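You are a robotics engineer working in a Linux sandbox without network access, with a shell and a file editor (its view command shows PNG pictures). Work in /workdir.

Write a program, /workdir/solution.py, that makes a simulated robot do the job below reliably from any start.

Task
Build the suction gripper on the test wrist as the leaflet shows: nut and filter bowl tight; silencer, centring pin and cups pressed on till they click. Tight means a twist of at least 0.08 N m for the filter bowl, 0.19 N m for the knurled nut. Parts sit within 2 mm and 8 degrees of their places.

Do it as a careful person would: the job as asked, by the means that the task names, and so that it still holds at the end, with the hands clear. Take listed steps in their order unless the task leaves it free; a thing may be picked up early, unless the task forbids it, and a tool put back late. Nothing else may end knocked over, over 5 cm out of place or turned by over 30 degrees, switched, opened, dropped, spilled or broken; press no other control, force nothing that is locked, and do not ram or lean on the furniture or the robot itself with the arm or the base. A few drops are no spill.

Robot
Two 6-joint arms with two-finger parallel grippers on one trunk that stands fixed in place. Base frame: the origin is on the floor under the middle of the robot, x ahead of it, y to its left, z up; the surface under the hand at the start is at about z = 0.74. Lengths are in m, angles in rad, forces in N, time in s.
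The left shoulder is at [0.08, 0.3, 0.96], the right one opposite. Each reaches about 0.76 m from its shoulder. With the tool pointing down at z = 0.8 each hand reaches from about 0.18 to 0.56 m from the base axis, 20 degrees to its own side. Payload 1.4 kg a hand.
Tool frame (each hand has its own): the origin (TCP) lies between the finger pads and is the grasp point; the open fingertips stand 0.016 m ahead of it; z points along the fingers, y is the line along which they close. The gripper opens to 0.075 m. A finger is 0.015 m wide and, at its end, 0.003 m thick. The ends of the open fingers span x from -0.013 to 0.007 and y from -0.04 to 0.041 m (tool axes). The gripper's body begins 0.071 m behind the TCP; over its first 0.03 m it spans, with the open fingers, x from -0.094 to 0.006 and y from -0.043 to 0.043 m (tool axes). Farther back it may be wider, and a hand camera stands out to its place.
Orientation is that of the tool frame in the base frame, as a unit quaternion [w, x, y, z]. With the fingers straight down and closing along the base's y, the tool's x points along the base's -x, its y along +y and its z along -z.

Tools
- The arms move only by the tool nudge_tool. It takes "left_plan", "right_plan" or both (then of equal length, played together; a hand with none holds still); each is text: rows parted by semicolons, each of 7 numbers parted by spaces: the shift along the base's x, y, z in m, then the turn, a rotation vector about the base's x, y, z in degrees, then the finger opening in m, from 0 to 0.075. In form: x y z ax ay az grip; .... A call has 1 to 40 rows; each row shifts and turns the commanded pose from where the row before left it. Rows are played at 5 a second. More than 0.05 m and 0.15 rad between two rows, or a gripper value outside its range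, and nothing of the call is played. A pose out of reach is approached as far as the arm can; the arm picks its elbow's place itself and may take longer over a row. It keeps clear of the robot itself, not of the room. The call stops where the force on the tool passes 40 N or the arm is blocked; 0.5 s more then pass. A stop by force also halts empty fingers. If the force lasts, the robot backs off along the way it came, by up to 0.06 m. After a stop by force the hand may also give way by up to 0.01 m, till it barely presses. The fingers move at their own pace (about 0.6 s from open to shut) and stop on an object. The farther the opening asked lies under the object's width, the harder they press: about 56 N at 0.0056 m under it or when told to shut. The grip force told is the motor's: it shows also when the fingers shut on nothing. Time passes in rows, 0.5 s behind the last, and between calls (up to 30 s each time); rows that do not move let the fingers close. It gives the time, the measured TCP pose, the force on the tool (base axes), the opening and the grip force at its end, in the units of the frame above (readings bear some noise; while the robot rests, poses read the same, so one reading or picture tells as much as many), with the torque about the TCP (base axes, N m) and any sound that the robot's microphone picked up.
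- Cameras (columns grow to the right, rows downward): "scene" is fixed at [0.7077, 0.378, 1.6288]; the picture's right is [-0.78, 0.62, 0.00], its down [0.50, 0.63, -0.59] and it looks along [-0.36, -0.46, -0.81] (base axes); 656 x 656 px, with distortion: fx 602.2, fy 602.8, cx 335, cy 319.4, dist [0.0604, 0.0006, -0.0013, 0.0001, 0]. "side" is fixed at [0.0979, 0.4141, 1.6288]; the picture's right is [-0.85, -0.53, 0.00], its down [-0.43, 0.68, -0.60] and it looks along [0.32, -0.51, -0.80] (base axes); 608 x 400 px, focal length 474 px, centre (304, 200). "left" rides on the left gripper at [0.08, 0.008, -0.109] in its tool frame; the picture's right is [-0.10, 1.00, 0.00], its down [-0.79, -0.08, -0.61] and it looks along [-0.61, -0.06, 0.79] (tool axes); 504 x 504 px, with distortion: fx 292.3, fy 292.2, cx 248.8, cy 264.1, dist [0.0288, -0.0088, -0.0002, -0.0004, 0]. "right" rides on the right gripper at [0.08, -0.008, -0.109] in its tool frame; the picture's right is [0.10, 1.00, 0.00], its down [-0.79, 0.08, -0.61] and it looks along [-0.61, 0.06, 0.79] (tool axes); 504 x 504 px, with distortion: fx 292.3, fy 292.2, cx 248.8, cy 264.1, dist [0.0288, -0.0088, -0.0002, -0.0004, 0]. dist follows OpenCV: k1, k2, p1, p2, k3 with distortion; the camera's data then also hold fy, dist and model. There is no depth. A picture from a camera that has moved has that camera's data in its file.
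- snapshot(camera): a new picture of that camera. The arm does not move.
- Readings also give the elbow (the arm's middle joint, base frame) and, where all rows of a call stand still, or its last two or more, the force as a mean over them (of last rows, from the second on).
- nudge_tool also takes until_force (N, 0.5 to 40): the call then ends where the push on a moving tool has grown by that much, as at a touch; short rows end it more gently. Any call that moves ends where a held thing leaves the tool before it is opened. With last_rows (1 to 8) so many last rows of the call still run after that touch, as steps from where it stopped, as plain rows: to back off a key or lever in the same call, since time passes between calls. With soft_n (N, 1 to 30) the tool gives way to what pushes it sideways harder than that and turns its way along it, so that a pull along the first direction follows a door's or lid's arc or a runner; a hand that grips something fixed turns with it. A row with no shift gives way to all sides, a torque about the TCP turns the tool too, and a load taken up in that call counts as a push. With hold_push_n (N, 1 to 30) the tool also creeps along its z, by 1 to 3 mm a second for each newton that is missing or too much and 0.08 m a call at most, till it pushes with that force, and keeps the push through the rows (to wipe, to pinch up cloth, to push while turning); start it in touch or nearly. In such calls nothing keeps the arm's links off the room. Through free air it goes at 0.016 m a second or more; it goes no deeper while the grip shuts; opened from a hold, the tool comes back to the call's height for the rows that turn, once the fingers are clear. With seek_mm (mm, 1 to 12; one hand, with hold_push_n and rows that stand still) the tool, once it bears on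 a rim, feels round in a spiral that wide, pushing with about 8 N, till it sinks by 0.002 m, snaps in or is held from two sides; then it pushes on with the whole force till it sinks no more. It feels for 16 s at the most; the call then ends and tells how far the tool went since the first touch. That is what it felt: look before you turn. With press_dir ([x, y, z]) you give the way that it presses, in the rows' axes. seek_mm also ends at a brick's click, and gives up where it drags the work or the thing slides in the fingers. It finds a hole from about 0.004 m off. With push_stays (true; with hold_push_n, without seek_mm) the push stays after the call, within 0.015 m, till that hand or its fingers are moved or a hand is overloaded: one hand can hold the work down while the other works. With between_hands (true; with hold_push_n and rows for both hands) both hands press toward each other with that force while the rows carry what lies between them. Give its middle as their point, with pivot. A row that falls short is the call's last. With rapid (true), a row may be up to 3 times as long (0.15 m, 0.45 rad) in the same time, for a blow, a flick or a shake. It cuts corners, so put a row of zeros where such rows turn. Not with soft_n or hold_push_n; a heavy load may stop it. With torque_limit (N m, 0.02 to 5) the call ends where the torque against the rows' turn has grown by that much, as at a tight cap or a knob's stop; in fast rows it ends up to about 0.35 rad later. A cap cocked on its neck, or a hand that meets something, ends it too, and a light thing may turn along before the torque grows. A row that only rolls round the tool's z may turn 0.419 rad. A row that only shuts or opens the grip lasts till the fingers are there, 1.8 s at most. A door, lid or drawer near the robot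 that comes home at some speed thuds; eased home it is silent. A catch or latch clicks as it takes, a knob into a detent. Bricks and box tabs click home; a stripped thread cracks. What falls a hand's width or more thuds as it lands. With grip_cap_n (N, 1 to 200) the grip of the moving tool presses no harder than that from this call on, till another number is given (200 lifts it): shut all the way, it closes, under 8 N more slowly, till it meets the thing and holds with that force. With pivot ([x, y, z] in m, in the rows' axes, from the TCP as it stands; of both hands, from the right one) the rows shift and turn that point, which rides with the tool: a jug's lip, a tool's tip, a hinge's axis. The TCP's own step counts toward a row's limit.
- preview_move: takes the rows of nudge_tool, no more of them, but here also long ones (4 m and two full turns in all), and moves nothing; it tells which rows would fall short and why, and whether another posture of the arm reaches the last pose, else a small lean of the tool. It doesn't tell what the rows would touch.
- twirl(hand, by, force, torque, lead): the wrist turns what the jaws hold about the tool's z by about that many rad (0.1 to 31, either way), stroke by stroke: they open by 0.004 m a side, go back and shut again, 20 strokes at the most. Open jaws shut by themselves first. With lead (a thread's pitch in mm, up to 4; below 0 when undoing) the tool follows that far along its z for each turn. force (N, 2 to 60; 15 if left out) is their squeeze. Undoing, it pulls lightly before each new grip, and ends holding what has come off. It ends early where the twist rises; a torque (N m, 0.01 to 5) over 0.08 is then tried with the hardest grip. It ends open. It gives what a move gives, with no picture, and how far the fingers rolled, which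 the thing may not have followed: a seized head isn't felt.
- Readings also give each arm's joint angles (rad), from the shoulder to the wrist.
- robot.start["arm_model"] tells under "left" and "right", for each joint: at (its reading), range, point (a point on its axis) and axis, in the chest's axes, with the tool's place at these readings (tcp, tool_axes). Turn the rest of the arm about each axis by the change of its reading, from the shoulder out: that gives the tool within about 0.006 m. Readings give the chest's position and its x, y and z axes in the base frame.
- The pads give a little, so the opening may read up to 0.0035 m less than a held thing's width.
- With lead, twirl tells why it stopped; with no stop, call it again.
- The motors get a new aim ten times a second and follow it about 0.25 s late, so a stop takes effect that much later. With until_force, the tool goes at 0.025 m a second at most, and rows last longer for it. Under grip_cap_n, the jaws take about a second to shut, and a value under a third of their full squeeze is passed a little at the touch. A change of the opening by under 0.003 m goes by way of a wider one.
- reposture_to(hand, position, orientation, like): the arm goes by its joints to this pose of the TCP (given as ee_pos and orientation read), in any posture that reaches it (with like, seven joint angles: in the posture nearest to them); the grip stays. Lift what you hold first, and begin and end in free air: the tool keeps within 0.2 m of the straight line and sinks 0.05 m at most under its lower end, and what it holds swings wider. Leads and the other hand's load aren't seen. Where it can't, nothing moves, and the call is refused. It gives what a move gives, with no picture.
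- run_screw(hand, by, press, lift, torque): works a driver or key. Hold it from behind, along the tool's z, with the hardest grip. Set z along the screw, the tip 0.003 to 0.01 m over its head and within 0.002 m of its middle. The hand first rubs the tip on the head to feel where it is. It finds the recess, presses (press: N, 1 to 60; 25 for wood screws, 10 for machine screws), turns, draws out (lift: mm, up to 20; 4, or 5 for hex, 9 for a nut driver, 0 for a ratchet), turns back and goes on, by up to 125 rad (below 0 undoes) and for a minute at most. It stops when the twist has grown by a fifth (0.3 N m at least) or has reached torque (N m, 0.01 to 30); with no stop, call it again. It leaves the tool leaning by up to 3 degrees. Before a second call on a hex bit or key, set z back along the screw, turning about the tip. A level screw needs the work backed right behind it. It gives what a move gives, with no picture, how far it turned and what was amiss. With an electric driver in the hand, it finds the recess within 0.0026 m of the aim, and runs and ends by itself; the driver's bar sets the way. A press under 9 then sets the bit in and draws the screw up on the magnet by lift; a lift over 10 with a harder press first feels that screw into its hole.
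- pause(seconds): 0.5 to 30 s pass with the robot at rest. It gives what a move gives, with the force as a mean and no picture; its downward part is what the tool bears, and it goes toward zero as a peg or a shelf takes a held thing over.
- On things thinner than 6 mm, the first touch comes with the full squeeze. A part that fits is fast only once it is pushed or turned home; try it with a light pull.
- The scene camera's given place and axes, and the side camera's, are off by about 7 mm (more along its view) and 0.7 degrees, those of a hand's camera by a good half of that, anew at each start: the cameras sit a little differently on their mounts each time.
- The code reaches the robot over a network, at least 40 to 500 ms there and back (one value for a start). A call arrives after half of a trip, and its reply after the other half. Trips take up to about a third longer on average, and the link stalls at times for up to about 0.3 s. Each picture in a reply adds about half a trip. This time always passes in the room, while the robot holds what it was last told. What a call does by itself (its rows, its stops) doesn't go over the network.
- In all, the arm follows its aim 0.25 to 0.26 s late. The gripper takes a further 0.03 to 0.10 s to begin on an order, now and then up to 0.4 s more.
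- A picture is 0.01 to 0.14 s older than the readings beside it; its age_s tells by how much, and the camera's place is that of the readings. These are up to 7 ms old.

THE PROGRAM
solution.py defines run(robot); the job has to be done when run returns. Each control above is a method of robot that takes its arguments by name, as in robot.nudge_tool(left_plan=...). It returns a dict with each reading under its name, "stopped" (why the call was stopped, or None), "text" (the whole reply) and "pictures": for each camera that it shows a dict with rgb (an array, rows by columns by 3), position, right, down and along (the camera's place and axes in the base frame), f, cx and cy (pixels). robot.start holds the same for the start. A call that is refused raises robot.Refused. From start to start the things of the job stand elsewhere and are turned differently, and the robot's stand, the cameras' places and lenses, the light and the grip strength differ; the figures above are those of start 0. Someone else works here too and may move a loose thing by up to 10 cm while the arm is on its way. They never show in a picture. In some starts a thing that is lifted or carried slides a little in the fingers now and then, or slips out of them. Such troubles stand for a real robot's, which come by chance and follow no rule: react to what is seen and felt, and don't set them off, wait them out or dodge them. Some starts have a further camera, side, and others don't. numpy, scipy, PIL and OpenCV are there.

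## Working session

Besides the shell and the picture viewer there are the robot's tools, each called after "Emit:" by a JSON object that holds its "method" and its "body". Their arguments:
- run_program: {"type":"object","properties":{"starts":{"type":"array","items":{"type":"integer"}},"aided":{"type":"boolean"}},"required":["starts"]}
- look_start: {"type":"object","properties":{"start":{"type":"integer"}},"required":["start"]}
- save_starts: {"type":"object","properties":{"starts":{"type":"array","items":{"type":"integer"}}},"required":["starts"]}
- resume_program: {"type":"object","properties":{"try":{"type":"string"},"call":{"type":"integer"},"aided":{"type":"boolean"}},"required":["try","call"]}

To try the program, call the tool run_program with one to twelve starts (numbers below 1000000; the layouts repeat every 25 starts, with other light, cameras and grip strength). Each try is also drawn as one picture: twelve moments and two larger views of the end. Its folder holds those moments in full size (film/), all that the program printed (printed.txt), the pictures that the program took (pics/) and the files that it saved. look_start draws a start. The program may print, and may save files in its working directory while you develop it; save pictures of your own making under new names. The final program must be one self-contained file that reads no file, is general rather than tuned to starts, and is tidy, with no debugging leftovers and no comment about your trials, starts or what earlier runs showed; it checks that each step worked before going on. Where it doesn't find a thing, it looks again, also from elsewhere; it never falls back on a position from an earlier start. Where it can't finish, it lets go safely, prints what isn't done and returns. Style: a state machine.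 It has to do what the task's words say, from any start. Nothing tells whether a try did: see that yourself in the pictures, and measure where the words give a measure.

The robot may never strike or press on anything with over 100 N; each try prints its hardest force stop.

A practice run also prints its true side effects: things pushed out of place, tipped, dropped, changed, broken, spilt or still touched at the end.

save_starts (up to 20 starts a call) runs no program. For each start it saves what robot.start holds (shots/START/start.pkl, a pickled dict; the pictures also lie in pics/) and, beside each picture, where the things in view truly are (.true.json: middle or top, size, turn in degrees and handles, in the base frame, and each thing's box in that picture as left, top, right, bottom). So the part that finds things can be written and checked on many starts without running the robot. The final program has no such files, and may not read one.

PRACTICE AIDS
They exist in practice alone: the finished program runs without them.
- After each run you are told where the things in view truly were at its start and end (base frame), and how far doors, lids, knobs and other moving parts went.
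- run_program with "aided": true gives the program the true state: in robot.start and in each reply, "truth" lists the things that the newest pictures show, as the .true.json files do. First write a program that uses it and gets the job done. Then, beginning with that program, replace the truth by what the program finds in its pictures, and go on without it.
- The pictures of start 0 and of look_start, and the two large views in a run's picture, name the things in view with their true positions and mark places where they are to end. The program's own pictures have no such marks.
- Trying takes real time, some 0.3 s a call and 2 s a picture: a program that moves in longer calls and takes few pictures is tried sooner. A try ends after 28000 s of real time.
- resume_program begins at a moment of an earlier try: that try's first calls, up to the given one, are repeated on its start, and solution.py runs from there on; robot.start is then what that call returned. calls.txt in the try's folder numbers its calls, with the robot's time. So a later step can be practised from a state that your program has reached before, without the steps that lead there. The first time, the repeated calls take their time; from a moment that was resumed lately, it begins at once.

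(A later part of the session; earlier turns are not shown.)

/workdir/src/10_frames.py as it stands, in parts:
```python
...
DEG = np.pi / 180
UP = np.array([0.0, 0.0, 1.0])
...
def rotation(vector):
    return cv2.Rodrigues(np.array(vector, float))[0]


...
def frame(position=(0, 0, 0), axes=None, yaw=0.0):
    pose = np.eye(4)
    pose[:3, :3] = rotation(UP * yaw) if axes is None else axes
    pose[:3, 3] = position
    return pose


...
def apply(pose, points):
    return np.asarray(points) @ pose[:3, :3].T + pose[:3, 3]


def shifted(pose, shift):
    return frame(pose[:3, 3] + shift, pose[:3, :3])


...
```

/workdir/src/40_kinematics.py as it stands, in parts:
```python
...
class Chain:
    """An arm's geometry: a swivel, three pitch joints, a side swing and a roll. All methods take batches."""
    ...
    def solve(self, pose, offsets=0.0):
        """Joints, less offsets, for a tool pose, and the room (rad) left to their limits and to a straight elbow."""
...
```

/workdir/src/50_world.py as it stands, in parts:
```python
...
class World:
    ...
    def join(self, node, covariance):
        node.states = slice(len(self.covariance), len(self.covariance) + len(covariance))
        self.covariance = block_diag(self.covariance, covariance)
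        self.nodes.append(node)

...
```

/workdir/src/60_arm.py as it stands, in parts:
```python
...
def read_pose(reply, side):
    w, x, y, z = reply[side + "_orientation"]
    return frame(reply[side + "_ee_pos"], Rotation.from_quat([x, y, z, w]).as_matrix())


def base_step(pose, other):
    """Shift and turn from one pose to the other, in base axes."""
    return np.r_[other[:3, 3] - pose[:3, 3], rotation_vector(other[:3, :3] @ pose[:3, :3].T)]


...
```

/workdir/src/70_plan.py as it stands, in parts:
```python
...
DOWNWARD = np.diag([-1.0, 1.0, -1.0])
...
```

```bash
cd /workdir && cat src/85_skills.py dev/aid.py dev/trace.py dev/e3.py dev/rec.py dev/mock.py build.py
```

```text
# ---------------------------------------------------------------- handling

MOVED = spread((5, 5, 0.01), (0.01, 0.01, 8))
SLID = spread((1.5, 1.5, 2.5), (3, 3, 2))
SEATED = spread((0.25, 0.25, 0.3), (0.2, 0.2, 0.7))
GRASP_ERRORS = np.r_[1.8 * MM, 1.8 * MM, 1.3 * MM, 2.5 * DEG, 2.5 * DEG, 2.5 * DEG]
GATE_ERRORS = np.r_[0.55 * MM, 0.55 * MM, 2 * MM, 1.5 * DEG, 1.5 * DEG, 1.5 * DEG]
PECKS = np.array([(0, 0), (0, 0), (1, 0), (-1, 0), (0, 1), (0, -1), (1.8, 0), (-1.8, 0), (0.9, 1.5), (-0.9, -1.5)]) * MM
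OVER_GATE = 3 * MM


class Lost(Trouble):
    """The part isn't where it was thought to be."""


class Bench(Cell):
    """The things that the hands can do."""

    def obstacles(self, *without):
        return Obstacles(self.world, self.wrist, without)

    def travel(self, arm, pose, opening=None, speed=1.0):
        self.travel_to(arm, arm.hand.joints_for(pose), opening, speed)

    def travel_to(self, arm, joints, opening=None, speed=1.0):
        shortfall, stations = find_way(arm, self.obstacles(), joints, max(arm.opening, opening or 0))
        if shortfall > 0.012:
            raise Trouble("there is no clear way")
        if stations:
            arm.follow(arm.legs(stations, speed), grips=opening)

    def park(self, arm):
        joints = np.array([0.35 if arm.side == "right" else -0.35, -0.1, 1.95, 0.9, np.pi / 2, 0])
        if np.abs(arm.joints - joints).max() > 0.1:
            self.travel_to(arm, joints)

    def alone(self, arm):
        for other in self.arms:
            if other is not arm:
                self.park(other)

    def take(self, arm, part, grasp):
        opening = min(WIDE_OPEN, part.kind.width + 2 * FINGER_GAP)
        self.travel(arm, shifted(part.pose @ grasp, UP * HOVER), opening)
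        if not self.look(arm, part, MOVED):
            raise Lost(f"the {part.kind.name} isn't where it was")
        arm.follow(arm.line(shifted(part.pose @ grasp, UP * 0.014)))
        self.look(arm, part)
        arm.follow(arm.line(part.pose @ grasp, 0.004))
        arm.trim(part.pose @ grasp, PAD, GRASP_ERRORS, 3)
        self.look(arm, part)
        self.grip(arm, part)
        arm.follow(arm.line(shifted(arm.hand.pose, UP * 0.03)))
        self.check_load(arm)

    def grip(self, arm, part):
        """Shuts the fingers, which centres the part between them and squares it to their pads."""
        arm.relax(0.0)
        if not -5 * MM < arm.opening - part.kind.width < 3 * MM:
            raise Lost(f"the fingers missed the {part.kind.name}")
        part.hand_over(arm.hand, np.zeros((6, 6)))
        turn = np.kron(np.eye(2), part.local[:3, :3])
        part.doubt(turn.T @ spread((0.3, 2, 0.3), (1.5, 0.5, 1.5)) @ turn)
        across, own = part.local[1, :3], self.world.own(part)
        middle = UP * part.kind.heights[0]
        rates = [np.r_[across, np.cross(middle, across)] @ own, np.r_[0, 0, 0, np.cross(UP, across)] @ own]
        self.world.measure(np.array(rates), -np.array([apply(part.local, middle)[1], across[2]]),
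                           np.diag([0.4 * MM, 0.6 * DEG]) ** 2)
        arm.load = part

    def check_load(self, arm, also=()):
        part = arm.load
        part.doubt(spread(0.3, 0.6) if arm.touching else spread(0.1, 0.15))
        if arm.opening < part.kind.width - 5 * MM:
            raise Lost(f"the {part.kind.name} has left the fingers")
        return self.look(arm, part, SLID, also)

    def let_go(self, arm, parent):
        part = arm.load
        arm.relax()
        part.hand_over(parent, spread(1, 2))
        arm.set_grip(min(WIDE_OPEN, part.kind.width + 2 * RELEASE_GAP))
        arm.load = None
        arm.follow(arm.line(shifted(arm.hand.pose, UP * 0.03), 0.007))

    def set_down(self, arm, goal):
        part = arm.load
        tool = lambda height: shifted(frame(np.r_[goal[:2, 3], self.world.table.pose[2, 3] + height], goal[:3, :3]),
                                      0) @ inverse(part.local)
        self.travel(arm, tool(0.025))
        self.check_load(arm)
        arm.follow(arm.line(tool(0.006), 0.006))
        arm.follow(arm.line(tool(-0.004), 0.002), touching=True)
        self.check_load(arm)
        self.let_go(arm, self.world.table)
        part.put(self.world.table, frame(np.r_[part.local[:2, 3], 0], yaw=yaw_of(part.local)),
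                 spread((2, 2, 0.2), (0.15, 0.15, 2)))
        if not self.look(arm, part, MOVED):
            raise Lost(f"the {part.kind.name} didn't stay standing")


class Insertion:
    """Takes a held part down into its seat."""

    def __init__(self, bench, arm, seat, goal):
        self.bench, self.arm, self.seat, self.part = bench, arm, seat, arm.load
        self.yaw = yaw_of(inverse(bench.wrist.pose @ seat.local) @ goal)

    @property
    def origin(self):
        """The seat's frame, taken down to the foot of the test wrist."""
        return self.bench.wrist.pose @ self.seat.local @ frame(-UP * self.seat.height, yaw=self.yaw)

    @property
    def offset(self):
        return base_step(self.origin, self.part.pose)

    @property
    def point(self):
        return self.part.local[:3, 3]

    def tool(self, height, shift=(0, 0), yaw=0.0):
        return shifted(self.origin @ frame(UP * height, yaw=yaw), np.r_[shift, 0]) @ inverse(self.part.local)

    def look(self):
        return self.bench.check_load(self.arm, [self.seat.base.part] if self.seat.base else [])

    def run(self):
        self.bench.travel(self.arm, self.tool(self.seat.gates[0] + 0.016))
        self.look()
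        self.enter(self.seat.gates[0])
        for gate in self.seat.gates[1:]:
            self.pass_gate(gate)

    def enter(self, gate):
        """Lines the part up in free air and lowers it by the shoulder alone, which keeps to a known arc."""
        arm = self.arm
        for peck in PECKS:
            arm.follow(arm.line(self.tool(gate + OVER_GATE + MM), 0.003))
            self.look()
            arc = arm.chain.rates(arm.joints, self.part.pose[:3, 3])[:3, 1]
            outward = unit(arm.hand.pose[:2, 0] * -1)
            shift = peck @ np.array([outward, outward[::-1] * (-1, 1)]) + arc[:2] / arc[2] * (OVER_GATE + MM)
            arm.trim(self.tool(gate + OVER_GATE, shift), self.point, GATE_ERRORS)
            self.note("lined up")
            arm.inch(np.eye(6)[1] * (gate - 7 * MM - self.offset[2]) / arc[2], 5, touching=True)
            self.look()
            self.note("sunk")
            if self.offset[2] < gate - 2.5 * MM:
                return
            self.wiggle(5)
            self.look()
            self.note("wiggled")
            if self.offset[2] < gate - 2.5 * MM:
                return
            arm.follow(arm.line(self.tool(gate + 0.012), 0.005))
        raise Trouble(f"the {self.part.kind.name} doesn't go on")

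    def wiggle(self, force, radius=0.025):
        """Bears down and circles with the wrist."""
        arm = self.arm
        rates = arm.chain.rates(arm.joints, self.part.pose[:3, 3])
        middle = arm.joints + arm.friction.lead(np.eye(6)[1]) - force * rates[2] / STIFFNESS
        angles = np.arange(16) * np.pi / 4
        circle_ = np.zeros((16, 6))
        circle_[:, 3], circle_[:, 4] = radius * np.cos(angles), radius * np.sin(angles)
        arm.play([middle, *(middle + circle_), middle, middle], touching=True)

    def pass_gate(self, gate):
        """Goes on down a pin that already guides the part, to where its turn must match too."""
        arm = self.arm
        for yaw in np.array([0, 0, 1.2, -1.2, 2.5, -2.5]) * DEG:
            arm.follow(arm.line(self.tool(gate + OVER_GATE, yaw=yaw), 0.005), touching=True)
            self.look()
            self.note("at gate")
            arm.follow(arm.line(self.tool(max(gate - 7 * MM, self.seat.height - 2 * MM), yaw=yaw), 0.002), force=2)
            self.look()
            self.note("through gate")
            if self.offset[2] < gate - 2.5 * MM:
                return
            self.wiggle(5)
            self.look()
            self.note("wiggled")
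            if self.offset[2] < gate - 2.5 * MM:
                return
        raise Trouble(f"the {self.part.kind.name} doesn't go down")

    def push(self, force):
        self.arm.follow(self.arm.line(self.tool(self.seat.height - MM), 0.003), force=force)
        self.look()
        self.note(f"pushed {force}")

    def note(self, what):
        pass
WR={(0.359, -0.104): (0, -0.103), (0.312, -0.195): (1, -0.303), (0.478, -0.052): (2, -0.203), (0.609, 0.022): (3, -0.103), (0.307, 0.311): (4, 0.085), (0.364, -0.048): (5, -0.103), (0.36, -0.117): (6, -0.103), (0.38, -0.118): (7, -0.052), (0.295, 0.145): (8, -0.203), (0.279, -0.218): (9, -0.39), (0.417, -0.012): (10, -0.303), (0.594, 0.154): (11, -0.103), (0.6, 0.058): (12, -0.003), (0.334, -0.071): (13, -0.003), (0.347, -0.044): (14, -0.066), (0.318, 0.017): (15, -0.003), (0.333, 0.235): (16, 0.097), (0.315, 0.222): (17, -0.003), (0.273, -0.106): (18, 0.055), (0.31, -0.098): (19, -0.303), (0.564, 0.282): (20, -0.003), (0.35, -0.099): (21, -0.203), (0.346, 0.051): (22, -0.003), (0.307, 0.019): (23, -0.003), (0.478, -0.022): (24, -0.315)}
def layout(robot): return WR[tuple([t for t in robot.start['truth'] if t['name']=='coupling'][0]['centre'][:2])]
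def aided_add(cell,truth):
    w=cell.world; kinds={k.name:k for k in PARTS}
    for t in truth:
        k=kinds[t['name']]; mine=[b for b in w.things() if b.kind is k]
        if t['tilt']<20 and len(mine)<k.count and t['centre'][2]<.77 and all(np.hypot(*(b.pose[:2,3]-t['centre'][:2]))>.03 for b in mine):
            Body(w,k,w.table,frame(t['centre'][:2]+[0],yaw=t['yaw']*DEG),spread((1,1,.2),(.15,.15,1)))
def aided_world(cell,wy):
    w=cell.world
    cell.wrist=Body(w,WRIST,w.table,frame((.493,wy,0),yaw=-np.pi/2),spread((8,3,.2),(.1,.1,.5)))
    Body(w,RACK,w.table,frame((.493+.0245,wy-.212,0),yaw=-np.pi/2),spread((8,4,.3),(.1,.1,.5)))
    aided_add(cell,cell.robot.start['truth'])
def mmdeg(v): return np.r_[v[:3]/MM,v[3:]/DEG]
def report(seen): return ' '.join('%s:%s%.2f/%d/%d'%(b.kind.name.split()[-1][:4],'+' if ok else '-',b.fit.support,b.fit.count,b.fit.surprise) for b,ok in seen.items() if ok is not None)
def overlay(cell,arm,pic,name,k=2):
    im=cv2.resize(pic.rgb[...,::-1],None,fx=k,fy=k,interpolation=cv2.INTER_CUBIC)
    for b in cell.world.things():
        pose=inverse(arm.camera.pose)@b.pose
        if not pic.shows(apply(pose,b.shape.corners)).any(): continue
        P,T,W=visible_edges(pic,pose,[(b.shape,np.eye(4))],cell.screens(arm,b))
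        for u in pic.project(apply(pose,P[W>0])): cv2.circle(im,tuple(np.round(((u+.5)*k-.5)*8).astype(int)),4,(0,255,0),-1,cv2.LINE_AA,3)
    cv2.imwrite('o_%03d.jpg'%REC.n,im[::-1,::-1])
import pickle as _pk, os as _os
def _state(arm):
    r=arm.reply; s=arm.side
    return 'lag %s F %s T %s op %.1f/%d %s %s'%(((arm.aim-arm.joints)*1000).round().astype(int).tolist(),r[s+'_force'],r[s+'_wrist_torque'],r[s+'_opening']*1000,r[s+'_finger_force'],r['stopped'] or '',[l for l in r['text'].split('\n') if 'hear' in l] or '')
def _truth(part):
    T=[t for t in (REC.truth or []) if t['name']==part.kind.name]
    if not T: return ''
    c=apply(part.pose,part.kind.shape.middle*(0,0,1)); t=min(T,key=lambda t:np.linalg.norm(t['centre']-c))
    return 'true %s tilt %s err %s'%(t['centre'],t['tilt'],((c-t['centre'])*1000).round(1))
_look=Cell.look
def _looking(self,arm,part=None,*a,**k):
    r=_look(self,arm,part,*a,**k); seen=self.seen
    log('  look',report({part:seen[part]}) if part else '',report({b:v for b,v in seen.items() if b.kind is WRIST}),'%d/%d'%(sum(v is True for v in seen.values()),sum(v is not None for v in seen.values())),_truth(part) if part else '')
    overlay(self,arm,self.last_picture,''); return r
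Cell.look=_looking
_play=Arm.play
def _playing(self,aims,*a,**k):
    r=_play(self,aims,*a,**k); import sys; f=sys._getframe
    log('   ',f(1).f_code.co_name,f(2).f_code.co_name,len(aims),_state(self)); return r
Arm.play=_playing
Insertion.note=lambda s,what:log('*',s.part.kind.name,what,mmdeg(s.offset).round(1))
class _P(_pk.Pickler):
    def persistent_id(s,o):
        if o is REC: return 'REC'
        if isinstance(o,type) and globals().get(o.__name__) is o and o.__name__!='Rotation': return o.__name__
        if isinstance(o,Kind): return [k for k,v in globals().items() if v is o][0]
        if isinstance(o,Picture): return '_NONE'
_NONE=None
class _U(_pk.Unpickler):
    def persistent_load(s,k): return globals()[k]
def checkpoint(obj): _P(open('cp_%03d.pkl'%REC.n,'wb')).dump(obj); log('checkpoint')
def resumed():
    if 'arm_model' in REC.start and REC.start['time']==0: return None
    path=open('/workdir/resume.txt').read().strip(); REC.n=int(path[-8:].split('_')[-1][:-4]); return _U(open('/workdir/'+path,'rb')).load()
def screw_test(ins):
    arm=ins.arm; b=ins.bench; part=ins.part
    for stroke in range(3):
        z=ins.offset[2]; y0=wrap(yaw_of(part.pose)-yaw_of(ins.origin))
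        ok=lambda y:arm.hand.solve(ins.tool(z,yaw=y0+y))[1]>.08 and cramp(b.obstacles(part),part.kind,ins.tool(z,yaw=y0+y),3*MM)<9
        lo=hi=0
        while lo>-1.5 and ok(lo-.1): lo-=.1
        while hi<1.5 and ok(hi+.1): hi+=.1
        log('range',lo,hi)
        for y in np.linspace(0,lo,3)[1:]:
            p=[]; 
            arm.follow(arc_path(arm,[ins.tool(ins.offset[2]-2*MM*s,yaw=wrap(yaw_of(part.pose)-yaw_of(ins.origin))*(1-s)+(y0+y)*s) for s in eased(8)]),force=3); ins.look(); ins.note('turned')
        arm.relax(); arm.follow(arm.line(shifted(arm.hand.pose,UP*.008),.003),touching=True); ins.look(); ins.note('pulled')
        arm.follow(arm.line(ins.tool(ins.offset[2]-4*MM,yaw=wrap(yaw_of(part.pose)-yaw_of(ins.origin))),.003),touching=True); ins.look(); ins.note('back')
        arm.relax(part.kind.width+8*MM); z=ins.offset[2]; y1=wrap(yaw_of(part.pose)-yaw_of(ins.origin))
        arm.follow(arc_path(arm,[ins.tool(z,yaw=y1+(hi-lo)*s) for s in eased(18)])); arm.relax(0); ins.look(); ins.note('regripped')
def arc_path(arm,poses):
    j=arm.hand.solve(np.array(poses))[0]; return list(j+np.linspace(0,1,len(j)+1)[1:,None]*(arm.hand.joints_for(poses[-1])-j[-1]))
def do_seat(b,seat):
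    w=b.world; aided_add(b,REC.truth)
    P=[p for p in w.things() if p.kind is seat.kind and not p.seat]
    if not P: return log('no part')
    part=min(P,key=lambda p:np.linalg.norm(p.pose[:3,3]-b.wrist.pose[:3,3])); rise=seat.gates[0]-seat.height+.016
    for k in range(3):
        goals=alike(seat.kind,b.wrist.pose@seat.local)
        ob=b.obstacles(part); m=best_move(b.arms,ob,seat.kind,part.pose,goals,rise)
        r=best_relay(b.arms,ob,seat.kind,part.pose,goals,rise,m.cost) if m.cost>2 else Move(); mv=r if r.arm else m
        log('=====',seat.kind.name,'relay' if r.arm else '',mv.cost,mv.arm and (mv.arm.side,round(np.degrees(np.arccos(-mv.grasp[2,2])))))
        arm=mv.arm; b.alone(arm); b.take(arm,part,mv.grasp); log('inhand',mmdeg(step_between(inverse(mv.grasp),part.local)).round(1))
        if not r.arm: break
        b.set_down(arm,mv.goal)
    ins=Insertion(b,arm,seat,mv.goal); arm.heard=''
    try: ins.run()
    except Trouble as e:
        log('TROUBLE',e)
        if not seat.torque: raise
    ins.push(3)
    if seat.click:
        for f in (7,12,18,25,32):
            ins.push(f)
            if 'click' in arm.heard: break
    if seat.torque: screw_test(ins)
    b.let_go(arm,b.wrist); ok=b.look(arm,part,SLID); off=ins.offset; log('RESULT',seat.kind.name,ok,mmdeg(off).round(1))
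    print(seat.kind.name[:4],mmdeg(off)[:3].round(1),end='; ')
    seat.part=part; part.seat=seat; seat.done=True
    part.put(b.wrist,seat.local@frame(UP*(off[2]-seat.height)*(seat.click or seat.torque>0 or seat.kind is CARTRIDGE),yaw=ins.yaw),SEATED)
    if seat.kind is CARTRIDGE: b.seats[5].gates[:]=off[2]+.0294; b.seats[5].height=off[2]+.016
def run(robot):
    b=resumed()
    if not b:
        b=Bench(robot); aided_world(b,layout(robot)[1]); b.seats=leaflet()
        for arm in b.arms: b.look(arm)
    for seat in b.seats:
        if not seat.done: checkpoint(b); do_seat(b,seat)

import pickle as _pk, time as _tm
np.set_printoptions(precision=2,suppress=True,linewidth=200)
class Recorder:
    def __init__(s,robot):
        s._r=robot; s.start=robot.start; s.Refused=robot.Refused; s.n=0; s.time=robot.start['time']; s.truth=robot.start.get('truth')
        s._f=open('rec.pkl','wb'); _pk.dump(('start',{},robot.start),s._f)
    def __getattr__(s,name):
        def call(**k):
            r=getattr(s._r,name)(**k); s.n+=1; s.time=r.get('time',s.time); s.truth=r.get('truth',s.truth)
            _pk.dump((name,k,r),s._f); s._f.flush(); return r
        return call
_run=run
def run(robot):
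    global REC,LOG
    REC=robot if type(robot).__name__=='Replay' else Recorder(robot); LOG=open('log.txt','w'); t=_tm.process_time()
    try: _run(REC)
    except Exception:
        import traceback; traceback.print_exc(file=LOG); print('CRASH',traceback.format_exc()[-200:])
    finally: print('calls',REC.n,'sim',REC.time,'cpu',round(_tm.process_time()-t)); LOG.close()
def log(*a):
    print(REC.n,REC.time,*a,file=LOG,flush=True)
"""Kinematic stand-in for smoke tests: no contacts, pictures are flat."""
import pickle,sys,os,glob,json,numpy as np
sys.path.insert(0,'/workdir')
import solution as S
from scipy.spatial.transform import Rotation
def truth(s):
    T={}
    for f in glob.glob(f'/workdir/shots/{s}/pics/*.true.json'):
        for t in json.load(open(f))['things']: T[(t['name'],tuple(t['centre']))]=t
    return list(T.values())
class Mock:
    class Refused(Exception): pass
    def __init__(s,n):
        s.start=pickle.load(open(f'/workdir/shots/{n}/start.pkl','rb')); s.start['truth']=truth(n); s.t=0; s.w=0
        H=('left','right'); s.C={h:S.Chain(s.start,h) for h in H}; s.cmd={h:S.read_pose(s.start,h) for h in H}
        s.q={h:s.C[h].solve(s.cmd[h])[0] for h in H}; s.g={h:.075 for h in H}
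        s.m={h:S.inverse(s.cmd[h])@S.Picture(s.start['pictures'][h]).pose for h in H}
    def reply(s):
        r=dict(stopped=None,text='',time=round(s.t,1))
        for h in s.C:
            T=s.C[h].pose(s.q[h]); x,y,z,w=Rotation.from_matrix(T[:3,:3]).as_quat()
            r.update({h+'_ee_pos':T[:3,3].round(4).tolist(),h+'_orientation':[w,x,y,z],h+'_force':[0,0,0],h+'_mean force':[0,0,0],h+'_wrist_torque':[0,0,0],h+'_opening':s.g[h],h+'_finger_force':0})
        return r
    def nudge_tool(s,left_plan=None,right_plan=None,rapid=False,**k):
        for h,p in (('left',left_plan),('right',right_plan)):
            if not p: continue
            R=np.array([[float(v) for v in r.split()] for r in p.split(';')]); assert 1<=len(R)<=40; k3=3 if rapid else 1
            for r in R:
                assert np.linalg.norm(r[:3])<=.05*k3 and np.radians(np.linalg.norm(r[3:6]))<=.15*k3 and 0<=r[6]<=.075,r
                s.cmd[h]=S.frame(s.cmd[h][:3,3]+r[:3],S.rotation(np.radians(r[3:6]))@s.cmd[h][:3,:3]); a,room=s.C[h].solve(s.cmd[h])
                if room<-0.1: print('out of reach',room)
                s.q[h]=np.clip(s.q[h],a-S.Friction().lead(1),a-S.Friction().lead(-1)); s.g[h]=r[6] or s.w; s.t+=.2
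        s.t+=.7; return s.reply()
    def pause(s,seconds): s.t+=seconds; return s.reply()
    def snapshot(s,camera):
        d=dict(s.start['pictures'][camera]); 
        if camera in s.C:
            T=s.C[camera].pose(s.q[camera])@s.m[camera]; d.update(position=T[:3,3],right=T[:3,0],down=T[:3,1],along=T[:3,2],rgb=d['rgb']*0+120)
        return dict(pictures={camera:d})
    def __getattr__(s,n): return lambda **k:s.reply()
if __name__=='__main__':
    _see=S.Cell.see
    def see(self,arm,pic,body,slip=None):
        body.fit=type('F',(),dict(support=.6,count=100,surprise=1))(); return True
    S.Cell.see=see; S.overlay=lambda *a:None; S.checkpoint=lambda b:None
    _grip=S.Bench.grip
    def grip(self,arm,part): arm.robot._r.w=part.kind.width-.001; _grip(self,arm,part)
    S.Bench.grip=grip
    os.makedirs('/tmp/mock',exist_ok=True); os.chdir('/tmp/mock')
    for n in sys.argv[1:]: S.run(Mock(int(n)))
import glob,sys
files=sorted(glob.glob('/workdir/src/[0-9]*.py'))
if len(sys.argv)>1 and sys.argv[1]=='final': src='\n'.join(open(f).read() for f in files)
else: src='\n'.join(open(f).read() for f in files+sys.argv[1:]+['/workdir/dev/rec.py'])
open('/workdir/solution.py','w').write(src)
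```

```bash
cd /workdir && export OMP_NUM_THREADS=1 OPENBLAS_NUM_THREADS=1 && cat > /tmp/a.py <<'E'
import pickle
def load(p):
    f=open(p,'rb'); out=[]
    while True:
        try: out.append(pickle.load(f))
        except EOFError: return out
for s in (8,5):
    L=load(f'runs/013_start{s}/rec.pkl')
    n=0
    for i,(name,k,r) in enumerate(L):
        if 'out of reach' in r.get('text',''):
            n+=1
            if n<3: print(s,i,name,[ (a,len(str(b))) for a,b in k.items()]); print(r['text'][:1600]); print([x for x in r.keys()])
E
python /tmp/a.py; ls runs | tail -5; cat core.py; cat dev/replay.py
```

```text
8 6 nudge_tool [('right_plan', 367)]
time: 12.3
left_ee_pos: [0.3396, 0.4013, 0.9766]
left_orientation: [0.199, -0.172, 0.964, 0.04]
left_force: [2.5, 0.5, 2.1]
left_wrist_torque: [-0.02, 0.05, -0.04]
left_opening: 0.0749
left_finger_force: 0.1
left_joint angles: [-0.342, -0.112, 0.0, 1.953, 0.892, 1.581, 0.007]
left_elbow: [0.0518, 0.297, 1.2224]
right_ee_pos: [0.2871, 0.1562, 0.7985]
right_orientation: [0.173, -0.191, 0.964, 0.066]
right_force: [0.3, 0.9, 1.7]
right_wrist_torque: [-0.07, 0.01, -0.06]
right_opening: 0.0697
right_finger_force: 0.1
right_joint angles: [1.119, 0.906, 0.0, 1.244, 0.672, 1.766, 0.696]
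right_elbow: [0.1625, -0.0934, 1.1209]
right hand out of reach, approached as far as the arm can: row 2 (row 2: the arm would meet the robot's body; short by 0.004 m and 0.0 rad)
right joints allow a turn about the tool's z of: [0.0, -1.745]
chest position: [0.0, -0.0001, 0.96]
chest axes: [[1.0, 0.0, 0.0], [0.0, 1.0, 0.0], [0.0, 0.0, 1.0]]
['stopped', 'text', 'time', 'left_ee_pos', 'left_orientation', 'left_force', 'left_wrist_torque', 'left_opening', 'left_finger_force', 'left_joint angles', 'left_elbow', 'right_ee_pos', 'right_orientation', 'right_force', 'right_wrist_torque', 'right_opening', 'right_finger_force', 'right_joint angles', 'right_elbow', 'right hand out of reach, approached as far as the arm can', "right joints allow a turn about the tool's z of", 'chest position', 'chest axes', 'truth', 'pictures']
8 8 nudge_tool [('right_plan', 892)]
time: 14.5
left_ee_pos: [0.3395, 0.4013, 0.9765]
left_orientation: [0.199, -0.172, 0.964, 0.04]
left_force: [2.9, 0.6, 2.2]
left_wrist_torque: [-0.03, 0.07, -0.06]
left_opening: 0.0749
left_finger_force: 0.1
left_joint angles: [-0.342, -0.112, 0.0, 1.955, 0.892, 1.581, 0.007]
left_elbow: [0.0518, 0.297, 1.2224]
right_ee_pos: [0.2875, 0.1554, 0.7963]
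right_orientation: [0.172, -0.19, 0.965, 0.064]
right_force: [0.1, -1.0, 2.3]
right_wrist_torque: [-0.03, 0.09, 0.04]
right_opening: 0.0697
right_finger_force: 0.0
right_joint angles: [1.117, 0.909, 0.0, 1.244, 0.672, 1.768, 0.698]
right_elbow: [0.1596, -0.0944, 1.1215]
right hand out of reach, approached as far as the arm can: row 6 (row 6: the arm would meet the robot's body; short by 0.004 m and 0.0 rad)
right joints allow a turn about the tool's z of: [0.0, -1.745]
chest position: [0.0, -0.0001, 0.96]
chest axes: [[1.0, 0.0, 0.0], [0.0, 1.0, 0.0], [0.0, 0.0, 1.0]]
['stopped', 'text', 'time', 'left_ee_pos', 'left_orientation', 'left_force', 'left_wrist_torque', 'left_opening', 'left_finger_force', 'left_joint angles', 'left_elbow', 'right_ee_pos', 'right_orientation', 'right_force', 'right_wrist_torque', 'right_opening', 'right_finger_force', 'right_joint angles', 'right_elbow', 'right hand out of reach, approached as far as the arm can', "right joints allow a turn about the tool's z of", 'chest position', 'chest axes', 'truth', 'pictures']
5 87 nudge_tool [('right_plan', 2249)]
time: 158.0
left_ee_pos: [0.339, 0.4019, 0.9781]
left_orientation: [0.203, -0.169, 0.964, 0.037]
left_force: [1.8, 0.4, 0.5]
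left_wrist_torque: [-0.06, 0.02, -0.04]
left_opening: 0.042
left_finger_force: 0.1
left_joint angles: [-0.347, -0.122, 0.0, 1.958, 0.888, 1.574, -0.002]
left_elbow: [0.0465, 0.297, 1.2205]
right_ee_pos: [0.2357, -0.3503, 0.8755]
right_orientation: [0.151, 0.014, 0.988, 0.013]
right_force: [3.5, -0.8, 1.4]
right_wrist_torque: [0.05, 0.08, 0.04]
right_opening: 0.0286
right_finger_force: 0.1
right_joint angles: [-0.318, -0.393, 0.0, 2.55, 0.703, 1.457, -0.274]
right_elbow: [-0.0169, -0.2748, 1.2048]
right hand out of reach, approached as far as the arm can: row 16 (row 16: the arm would meet the robot's body; short by 0.017 m and 0.07 rad)
right joints allow a turn about the tool's z of: [0.0, -1.92]
chest position: [0.0, -0.0001, 0.96]
chest axes: [[1.0, 0.0, 0.0], [0.0, 1.0, 0.0], [0.0, 0.0, 1.0]]
['stopped', 'text', 'time', 'left_ee_pos', 'left_orientation', 'left_force', 'left_wrist_torque', 'left_opening', 'left_finger_force', 'left_joint angles', 'left_elbow', 'right_ee_pos', 'right_orientation', 'right_force', 'right_wrist_torque', 'right_opening', 'right_finger_force', 'right_joint angles', 'right_elbow', 'right hand out of reach, approached as far as the arm can', "right joints allow a turn about the tool's z of", 'chest position', 'chest axes', 'truth', 'pictures']
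5 89 nudge_tool [('right_plan', 1486)]
time: 159.9
left_ee_pos: [0.339, 0.4019, 0.9781]
left_orientation: [0.203, -0.169, 0.964, 0.037]
left_force: [2.0, 0.4, 1.5]
left_wrist_torque: [-0.03, 0.04, -0.03]
left_opening: 0.042
left_finger_force: 0.1
left_joint angles: [-0.349, -0.122, 0.0, 1.958, 0.888, 1.574, -0.002]
left_elbow: [0.0465, 0.297, 1.2205]
right_ee_pos: [0.2353, -0.3511, 0.8751]
right_orientation: [0.15, 0.02, 0.988, 0.009]
right_force: [2.3, -1.1, 1.3]
right_wrist_torque: [0.07, 0.08, 0.07]
right_opening: 0.0286
right_finger_force: 0.1
right_joint angles: [-0.316, -0.393, 0.0, 2.552, 0.7, 1.466, -0.26]
right_elbow: [-0.0169, -0.2748, 1.2048]
right hand out of reach, approached as far as the arm can: row 1 (row 1: the arm would meet the robot's body; short by 0.04 m and 0.07 rad)
right joints allow a turn about the tool's z of: [0.0, -1.92]
chest position: [0.0, -0.0001, 0.96]
chest axes: [[1.0, 0.0, 0.0], [0.0, 1.0, 0.0], [0.0, 0.0, 1.0]]
['stopped', 'text', 'time', 'left_ee_pos', 'left_orientation', 'left_force', 'left_wrist_torque', 'left_opening', 'left_finger_force', 'left_joint angles', 'left_elbow', 'right_ee_pos', 'right_orientation', 'right_force', 'right_wrist_torque', 'right_opening', 'right_finger_force', 'right_joint angles', 'right_elbow', 'right hand out of reach, approached as far as the arm can', "right joints allow a turn about the tool's z of", 'chest position', 'chest axes', 'truth', 'pictures']
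012_start4
012_start7
013_start21
013_start5
013_start8
import glob as _g, pickle, json, sys, time
for _f in sorted(_g.glob('/workdir/src/[0-9]*.py')): exec(compile(open(_f).read(),_f,'exec'),globals())
np.set_printoptions(precision=3,suppress=True,linewidth=170)
def draw(pic,pose,bodies,screens=(),im=None,k=3,col=(0,255,0)):
    if im is None: im=cv2.resize(pic.rgb[...,::-1],None,fx=k,fy=k,interpolation=cv2.INTER_CUBIC)
    P,T,W=visible_edges(pic,pose,bodies,screens)
    for u in pic.project(apply(pose,P[W>0])): cv2.circle(im,tuple(np.round(((u+.5)*k-.5)*8).astype(int)),6,col,-1,cv2.LINE_AA,3)
    return im
def crop(im,uv,w,k=3):
    return cv2.getRectSubPix(im,(2*w*k,2*w*k),(float(round(uv[0]*k))+.5,float(round(uv[1]*k))+.5))[::-1,::-1].copy()
import pickle,sys,os
def load(path):
    f=open(path+'/rec.pkl','rb'); out=[]
    try:
        while 1: out.append(pickle.load(f))
    except Exception: return out
class End(BaseException): pass
class Replay:
    replay=True
    class Refused(Exception): pass
    def __init__(s,path,upto=10**9):
        s.calls=load(path); s.start=s.calls[0][2]; s.n=0; s.time=0; s.truth=s.start.get('truth'); s.upto=upto
    def __getattr__(s,name):
        def call(**k):
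            if s.n+1>=min(len(s.calls),s.upto+1): raise End('end')
            if s.calls[s.n+1][0]!=name: raise End(f'diverged at {s.n+1}')
            s.n+=1; r=s.calls[s.n][2]; s.time=r.get('time',s.time); s.truth=r.get('truth',s.truth); return r
        return call
```

View /workdir/start0/pics/000_scene.png

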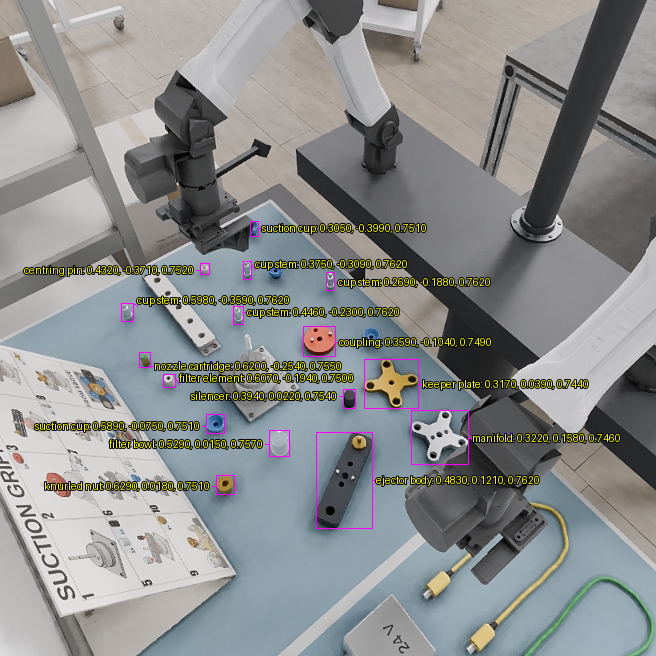

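```bash
cd /workdir && export OMP_NUM_THREADS=1 OPENBLAS_NUM_THREADS=1 && cat > dev/e4.py <<'E'
def run(robot):
    rng=np.random.default_rng(1); out=[]
    for side in ('right','left'):
        C=Chain(robot.start,side); T0=read_pose(robot.start,side); n=0
        while n<(220 if side=='right' else 40):
            y=rng.uniform(-.6,.2)*(1 if side=='right' else -1); z=rng.uniform(.75,1.02)
            head=np.arctan2(y-C.root[1],.3)
            R=rotation(UP*(head+rng.uniform(-1.3,1.3)))@rotation((0,-rng.uniform(0,.8),0))@DOWNWARD
            A=frame((.42,y,z),R); B=frame((.12,y,z),R)
            P=np.array([frame((x,y,z),R) for x in np.linspace(.42,.12,31)]); room=C.solve(P)[1]
            ok=np.flatnonzero(room>.03)
            if len(ok)<8 or ok[-1]-ok[0]+1!=len(ok): continue
            A,B=P[ok[0]],P[ok[-1]]
            rows=[np.r_[s[:3],s[3:]/DEG,.06] for s in (base_step(T0,A),base_step(A,B))]
            r=robot.preview_move(**{side+'_plan':'; '.join(' '.join('%.5f'%v for v in row) for row in rows)})
            out.append((side,A,B,r['text'])); n+=1
    _pk.dump(out,open('prev.pkl','wb')); print(out[0][3]); print(out[1][3])
E
python build.py dev/e4.py && python - <<'E'
from core import *
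for p,q in (([0.2871, 0.1562, 0.7985],[0.173, -0.191, 0.964, 0.066]),([0.2357, -0.3503, 0.8755],[0.151, 0.014, 0.988, 0.013])):
    T=read_pose({'r_ee_pos':p,'r_orientation':q},'r'); print(apply(T,[(0.08,-.008,-.109),(.107,0,-.138),(.107,0,-.1)]))
E
```

```text
[[0.187 0.1   0.871]
 [0.152 0.093 0.889]
 [0.163 0.1   0.853]]
[[ 0.127 -0.358  0.955]
 [ 0.092 -0.35   0.975]
 [ 0.104 -0.349  0.939]]
```

Emit:
{"method": "run_program", "body": {"starts": [0], "aided": true}}

```text
start 0: the program ran to its end; ended at 52 s after 260 calls; force stops 0; side effects: none; picture: runs/014_start0/film.png
truly, at the start (base frame, m): coupling middle [0.359, -0.104, 0.749], turned -17.0 degrees; ejector body middle [0.483, 0.121, 0.762], turned 28.0 degrees; nozzle cartridge middle [0.62, -0.254, 0.755], turned 34.0 degrees; filter element middle [0.607, -0.194, 0.75], turned 73.0 degrees; manifold middle [0.322, 0.158, 0.746], turned -104.0 degrees; keeper plate middle [0.317, 0.039, 0.744], turned 16.0 degrees; cup stem middle [0.446, -0.23, 0.762], turned 52.0 degrees; cup stem middle [0.269, -0.188, 0.762], turned -63.0 degrees; cup stem middle [0.375, -0.309, 0.762], turned -76.0 degrees; cup stem middle [0.598, -0.359, 0.762], turned -78.0 degrees; silencer middle [0.394, 0.022, 0.754], turned -41.0 degrees; filter bowl middle [0.529, 0.015, 0.757], turned -60.0 degrees; knurled nut middle [0.629, 0.018, 0.751], turned -9.0 degrees; centring pin middle [0.432, -0.371, 0.752], turned 14.0 degrees; suction cup middle [0.305, -0.399, 0.751], turned -151.0 degrees; suction cup middle [0.589, -0.075, 0.751], turned -111.0 degrees
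truly, at the end (base frame, m): coupling middle [0.359, -0.104, 0.749], turned -17.0 degrees; ejector body middle [0.483, 0.121, 0.762], turned 28.0 degrees; nozzle cartridge middle [0.62, -0.254, 0.755], turned 34.0 degrees; filter element middle [0.607, -0.194, 0.75], turned 73.0 degrees; manifold middle [0.322, 0.158, 0.746], turned -104.0 degrees; keeper plate middle [0.317, 0.039, 0.744], turned 16.0 degrees; cup stem middle [0.446, -0.23, 0.762], turned 52.0 degrees; cup stem middle [0.269, -0.188, 0.762], turned -63.0 degrees; cup stem middle [0.375, -0.309, 0.762], turned -76.0 degrees; cup stem middle [0.598, -0.359, 0.762], turned -78.0 degrees; silencer middle [0.394, 0.022, 0.754], turned -41.0 degrees; filter bowl middle [0.529, 0.015, 0.757], turned -60.0 degrees; knurled nut middle [0.629, 0.018, 0.751], turned -9.0 degrees; centring pin middle [0.432, -0.371, 0.752], turned 14.0 degrees; suction cup middle [0.305, -0.399, 0.751], turned -151.0 degrees; suction cup middle [0.589, -0.075, 0.751], turned -111.0 degrees
every row is in reach
right hand would fall short: row 2 (row 2: the arm would meet the robot's body; short by 0.075 m and 0.0 rad; no clear posture reaches the last pose from here)
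calls 260 sim 0.0 cpu 1
```

```bash
cd /workdir && export OMP_NUM_THREADS=1 OPENBLAS_NUM_THREADS=1 && cat > /tmp/a.py <<'E'
from core import *
import re,collections
D=pickle.load(open('runs/014_start0/prev.pkl','rb'))
print(collections.Counter(re.sub(r'[\d.]+','#',d[3]) for d in D))
st=pickle.load(open('shots/0/start.pkl','rb'))
rows=[]
for side,A,B,t in D:
    m=re.search(r"row 2: the arm would meet the robot's body; short by ([\d.]+) m and ([\d.]+) rad",t)
    if m and 'row 1' not in t:
        T=shifted(B,(float(m[1]),0,0)); c=apply(T,(0.08,0,-.109))
        rows.append(np.r_[side=='left',T[:3,3],c,float(m[2]),np.degrees(np.arctan2(-T[1,0],-T[0,0])),np.degrees(np.arccos(-T[2,2]))])
rows=np.array(rows); print(len(rows)); print(rows[np.argsort(rows[:,6])][::3])
E
python /tmp/a.py
```

```text
Counter({'every row is in reach': 107, "right hand would fall short: row # (row #: the arm would meet the robot's body; short by # m and # rad; no clear posture reaches the last pose from here)": 99, "left hand would fall short: row # (row #: the arm would meet the robot's body; short by # m and # rad; no clear posture reaches the last pose from here)": 23, "right hand would fall short: row # (row #: the arm would meet the robot's body; short by # m and # rad; no clear posture reaches the last pose from here; it does with the tool turned by [-#, #, -#] rad about the base axes)": 8, "right hand would fall short: row # (row #: the arm would meet the robot's body; short by # m and # rad; no clear posture reaches the last pose from here; it does with the tool turned by [#, #, #] rad about the base axes)": 8, "right hand would fall short: row # (row #: the arm would meet the robot's body; short by # m and # rad; no clear posture reaches the last pose from here; it does with the tool turned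 by [-#, #, #] rad about the base axes)": 6, "right hand would fall short: row # (row #: the arm would meet the robot's body; short by # m and # rad; no clear posture reaches the last pose from here; it does with the tool turned by [#, #, -#] rad about the base axes)": 3, "left hand would fall short: row # (row #: the arm would meet the robot's body; short by # m and # rad; no clear posture reaches the last pose from here; it does with the tool turned by [-#, #, -#] rad about the base axes)": 3, "right hand would fall short: row # (row #: the arm would meet the robot's body; short by # m and # rad; no clear posture reaches the last pose from here; it does with the tool turned by [#, -#, #] rad about the base axes)": 1, "right hand would fall short: row # (row #: the arm would meet the robot's body; short by # m and # rad; another posture of the arm reaches the last pose)": 1, "left hand would fall short: row # (row #: the arm would meet the robot's body; short by # m and # rad; no clear posture reaches the last pose from here; it does with the tool turned by [-#, #, #] rad about the base axes)": 1})
153
[[   1.       0.318   -0.15     0.755    0.185   -0.146    0.778    0.      -1.834   44.117]
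 [   0.       0.134   -0.572    0.76     0.179   -0.448    0.792    0.    -109.968   39.807]
 [   0.       0.291   -0.263    0.757    0.197   -0.177    0.802    0.     -42.376   34.353]
 [   0.       0.161   -0.54     0.769    0.183   -0.412    0.805    0.     -99.801   38.229]
 [   0.       0.237   -0.211    0.764    0.187   -0.328    0.81     0.      66.996   33.996]
 [   0.       0.234   -0.419    0.775    0.135   -0.5      0.82     0.      39.14    34.601]
 [   0.       0.234   -0.16     0.757    0.18    -0.265    0.823    0.      62.731   24.667]
 [   1.       0.239   -0.002    0.794    0.185    0.118    0.828    0.     -65.819   38.918]
 [   0.       0.309   -0.4      0.777    0.195   -0.354    0.833    0.     -21.888   29.311]
 [   0.       0.226   -0.545    0.772    0.191   -0.43     0.834    0.     -73.265   26.418]
 [   0.       0.227    0.099    0.787    0.241   -0.025    0.839    0.      96.516   30.956]
 [   0.       0.249    0.177    0.752    0.181    0.101    0.84     0.      48.223   13.009]
 [   0.       0.316   -0.104    0.818    0.19    -0.145    0.842    0.      18.19    43.408]
 [   1.       0.24     0.185    0.8      0.177    0.294    0.849    0.     -60.074   32.258]
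 [   0.       0.295   -0.186    0.785    0.187   -0.235    0.85     0.      24.571   24.872]
 [   1.       0.25     0.075    0.761    0.177    0.136    0.857    0.     -39.592    8.525]
 [   0.       0.323   -0.183    0.833    0.191   -0.196    0.858    0.       5.783   43.129]
 [   0.       0.257   -0.306    0.754    0.174   -0.291    0.86     0.     -10.331    2.167]
 [   0.       0.229   -0.179    0.79     0.231   -0.29     0.868    0.      91.15    18.41 ]
 [   0.       0.202    0.043    0.827    0.075    0.025    0.87     0.       8.359   35.37 ]
 [   1.       0.208    0.267    0.85     0.11     0.177    0.873    0.      42.375   43.688]
 [   0.       0.204    0.088    0.833    0.081    0.124    0.876    0.     -16.414   35.211]
 [   0.       0.182   -0.024    0.857    0.051   -0.049    0.879    0.      11.022   44.136]
 [   0.       0.197    0.068    0.826    0.075    0.05     0.882    0.       8.424   29.305]
 [   1.       0.221   -0.062    0.828    0.22     0.061    0.884    0.     -89.364   29.267]
 [   1.       0.22    -0.015    0.827    0.144    0.078    0.889    0.     -50.452   26.414]
 [   0.       0.215   -0.431    0.787    0.162   -0.491    0.896    0.      48.494    0.126]
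 [   0.       0.192   -0.419    0.794    0.13    -0.358    0.897    0.     -44.339    3.794]
 [   0.       0.223    0.116    0.823    0.288    0.028    0.903    0.     126.688   17.895]
 [   1.       0.214   -0.085    0.835    0.225    0.03     0.906    0.     -95.63    22.363]
 [   0.       0.223   -0.072    0.816    0.202   -0.167    0.91     0.      77.27     9.702]
 [   1.       0.21     0.152    0.836    0.134    0.074    0.915    0.      45.72    17.69 ]
 [   1.       0.163   -0.06     0.872    0.036   -0.057    0.919    0.      -1.142   33.469]
 [   0.       0.163   -0.437    0.845    0.057   -0.402    0.921    0.     -18.072   19.602]
 [   0.       0.206   -0.077    0.866    0.209   -0.2      0.923    0.      91.355   28.975]
 [   0.       0.167   -0.36     0.877    0.043   -0.377    0.928    0.       7.629   31.323]
 [   0.       0.196   -0.3      0.836    0.113   -0.345    0.932    0.      28.526    8.185]
 [   0.       0.221   -0.442    0.879    0.131   -0.36     0.937    0.     -42.348   28.139]
 [   0.       0.195   -0.351    0.864    0.109   -0.421    0.942    0.      39.256   18.756]
 [   1.       0.182    0.097    0.844    0.093    0.078    0.944    0.      12.274    6.293]
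 [   1.       0.176   -0.002    0.847    0.093    0.008    0.953    0.      -6.799    2.138]
 [   0.       0.184    0.085    0.867    0.094    0.121    0.961    0.     -21.869    9.731]
 [   1.       0.18     0.413    0.859    0.098    0.432    0.964    0.     -12.815    2.415]
 [   1.       0.176    0.229    0.876    0.08     0.205    0.968    0.      13.808   10.749]
 [   0.       0.185   -0.303    0.879    0.13    -0.221    0.972    0.     -55.954   10.199]
 [   1.       0.185    0.342    0.914    0.081    0.4      0.978    0.     -28.998   25.528]
 [   1.       0.168    0.178    0.903    0.123    0.273    0.988    0.     -64.604   14.605]
 [   0.       0.176   -0.256    0.935    0.096   -0.182    1.015    0.     -42.93    17.677]
 [   0.       0.132   -0.44     0.925    0.084   -0.357    1.02     0.     -59.873    8.832]
 [   0.       0.175   -0.31     0.955    0.141   -0.202    1.03     0.     -72.418   20.48 ]
 [   0.       0.172   -0.304    0.942    0.115   -0.376    1.04     0.      51.814    6.919]]
```

```bash
cd /workdir && export OMP_NUM_THREADS=1 OPENBLAS_NUM_THREADS=1 && cat > /tmp/a.py <<'E'
from core import *
import re,collections
from scipy.optimize import least_squares
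D=pickle.load(open('runs/014_start0/prev.pkl','rb'))
B_=[];F=[]
for side,A,B,t in D:
    m=re.search(r"row 2: the arm would meet the robot's body; short by ([\d.]+) m and ([\d.]+) rad",t)
    if m: B_.append(shifted(B,(float(m[1]),0,0)))
    else: F.append(B)
B_=np.array(B_);F=np.array(F)
def box(p,lo,hi):
    q=np.maximum(lo-p,p-hi); return np.linalg.norm(np.maximum(q,0),axis=-1)+np.minimum(q.max(-1),0)
def parts(T,p):
    S=np.array([[p[4],0,p[5]],[-.03,0,-.11],[0,0,-.01]]); R=np.array([0.03,p[6],p[7]])
    P=np.einsum('nij,kj->nki',T[:,:3,:3],S)+T[:,None,:3,3]
    slab=box(P,np.array([-1,-p[2],p[8]]),np.array([p[0],p[2],p[1]]))-R
    cyl=np.hypot(P[...,0]-.06,np.abs(P[...,1])-.3)-p[3]-R
    return np.c_[slab,cyl]
def d(T,p): return parts(T,p).min(1)
p0=np.array([.155,.85,.45,.055,.08,-.11,.06,.03,.6])
r=least_squares(lambda p:np.r_[d(B_,p),np.minimum(d(F,p),0)]*1000,p0,loss='soft_l1',f_scale=3,x_scale=.01); p=r.x
print(p); e=d(B_,p)*1000; print(np.percentile(e,[0,5,25,50,75,95,100])); print(np.sort(d(F,p)*1000)[:10]); print(collections.Counter(parts(B_,p).argmin(1)))
for i in np.argsort(-e)[:10]: print(B_[i,:3,3],apply(B_[i],(0.08,0,-.109)),parts(B_,p)[i]*1000)
E
python /tmp/a.py
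```

```text
[ 0.146  0.82   0.427  0.016  0.106 -0.103  0.09   0.068  0.6  ]
[-35.802 -19.716  -5.903   0.815   8.054  27.593 102.894]
[-55.643 -49.713 -34.79  -33.246 -14.306  -8.458  -4.371  -3.255  -2.99   -1.571]
Counter({np.int64(2): 74, np.int64(0): 45, np.int64(4): 15, np.int64(3): 11, np.int64(1): 8})
[ 0.138 -0.036  0.983] [ 0.009 -0.01   1.016] [145.582 177.243 102.894 254.723 169.835 191.446]
[0.14  0.    0.941] [0.01  0.004 0.977] [107.046 135.863  60.421 256.717 195.155 225.07 ]
[ 0.243 -0.248  0.921] [ 0.12  -0.231  0.973] [104.829 130.897  75.011  36.485  56.978 101.982]
[ 0.248 -0.205  0.891] [ 0.133 -0.234  0.956] [ 90.34  111.844  58.776  34.773  86.963 123.198]
[0.195 0.441 0.901] [0.154 0.324 0.956] [ 87.9   105.719  34.205  41.703  63.883 107.231]
[ 0.221 -0.429  0.96 ] [ 0.148 -0.319  0.988] [116.61  156.815  96.109  33.926  53.397 116.814]
[ 0.218 -0.353  0.889] [ 0.141 -0.275  0.968] [104.258 105.076  37.031  31.892  56.687  80.587]
[ 0.193 -0.26   0.905] [ 0.167 -0.371  0.979] [114.89  113.949  37.561  92.461  28.171  53.593]
[ 0.221 -0.442  0.879] [ 0.131 -0.36   0.937] [ 69.994  89.222  31.402  27.207  83.974 126.576]
[ 0.226 -0.172  0.868] [ 0.134 -0.243  0.937] [ 71.802  84.812  28.023  26.408  89.139 122.252]
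```

```bash
cd /workdir && export OMP_NUM_THREADS=1 OPENBLAS_NUM_THREADS=1 && cat > dev/e4.py <<'E'
def run(robot):
    rng=np.random.default_rng(1); out=[]
    for side in ('right','left'):
        C=Chain(robot.start,side); T0=read_pose(robot.start,side); n=0
        while n<(330 if side=='right' else 70):
            y=rng.uniform(-.6,.2)*(1 if side=='right' else -1); z=rng.uniform(.75,1.02)
            head=np.arctan2(y-C.root[1],.3)
            R=rotation(UP*(head+rng.uniform(-1.7,1.7)))@rotation((0,-rng.uniform(0,.8),0))@DOWNWARD
            P=np.array([frame((x,y,z),R) for x in .378-.006*np.arange(39)]); room=C.solve(P)[1]
            ok=np.flatnonzero(room>.03)
            if len(ok)<8 or ok[-1]-ok[0]+1!=len(ok): continue
            P=P[ok]
            rows=[np.r_[s[:3],s[3:]/DEG,.06] for s in [base_step(a,b) for a,b in zip([T0,*P],P)]]
            r=robot.preview_move(**{side+'_plan':'; '.join(' '.join('%.5f'%v for v in row) for row in rows)})
            out.append((side,P,r['text'])); n+=1
    _pk.dump(out,open('prev.pkl','wb')); print(out[0][2]); print(out[1][2])
E
python build.py dev/e4.py
```

```text
(no output)
```

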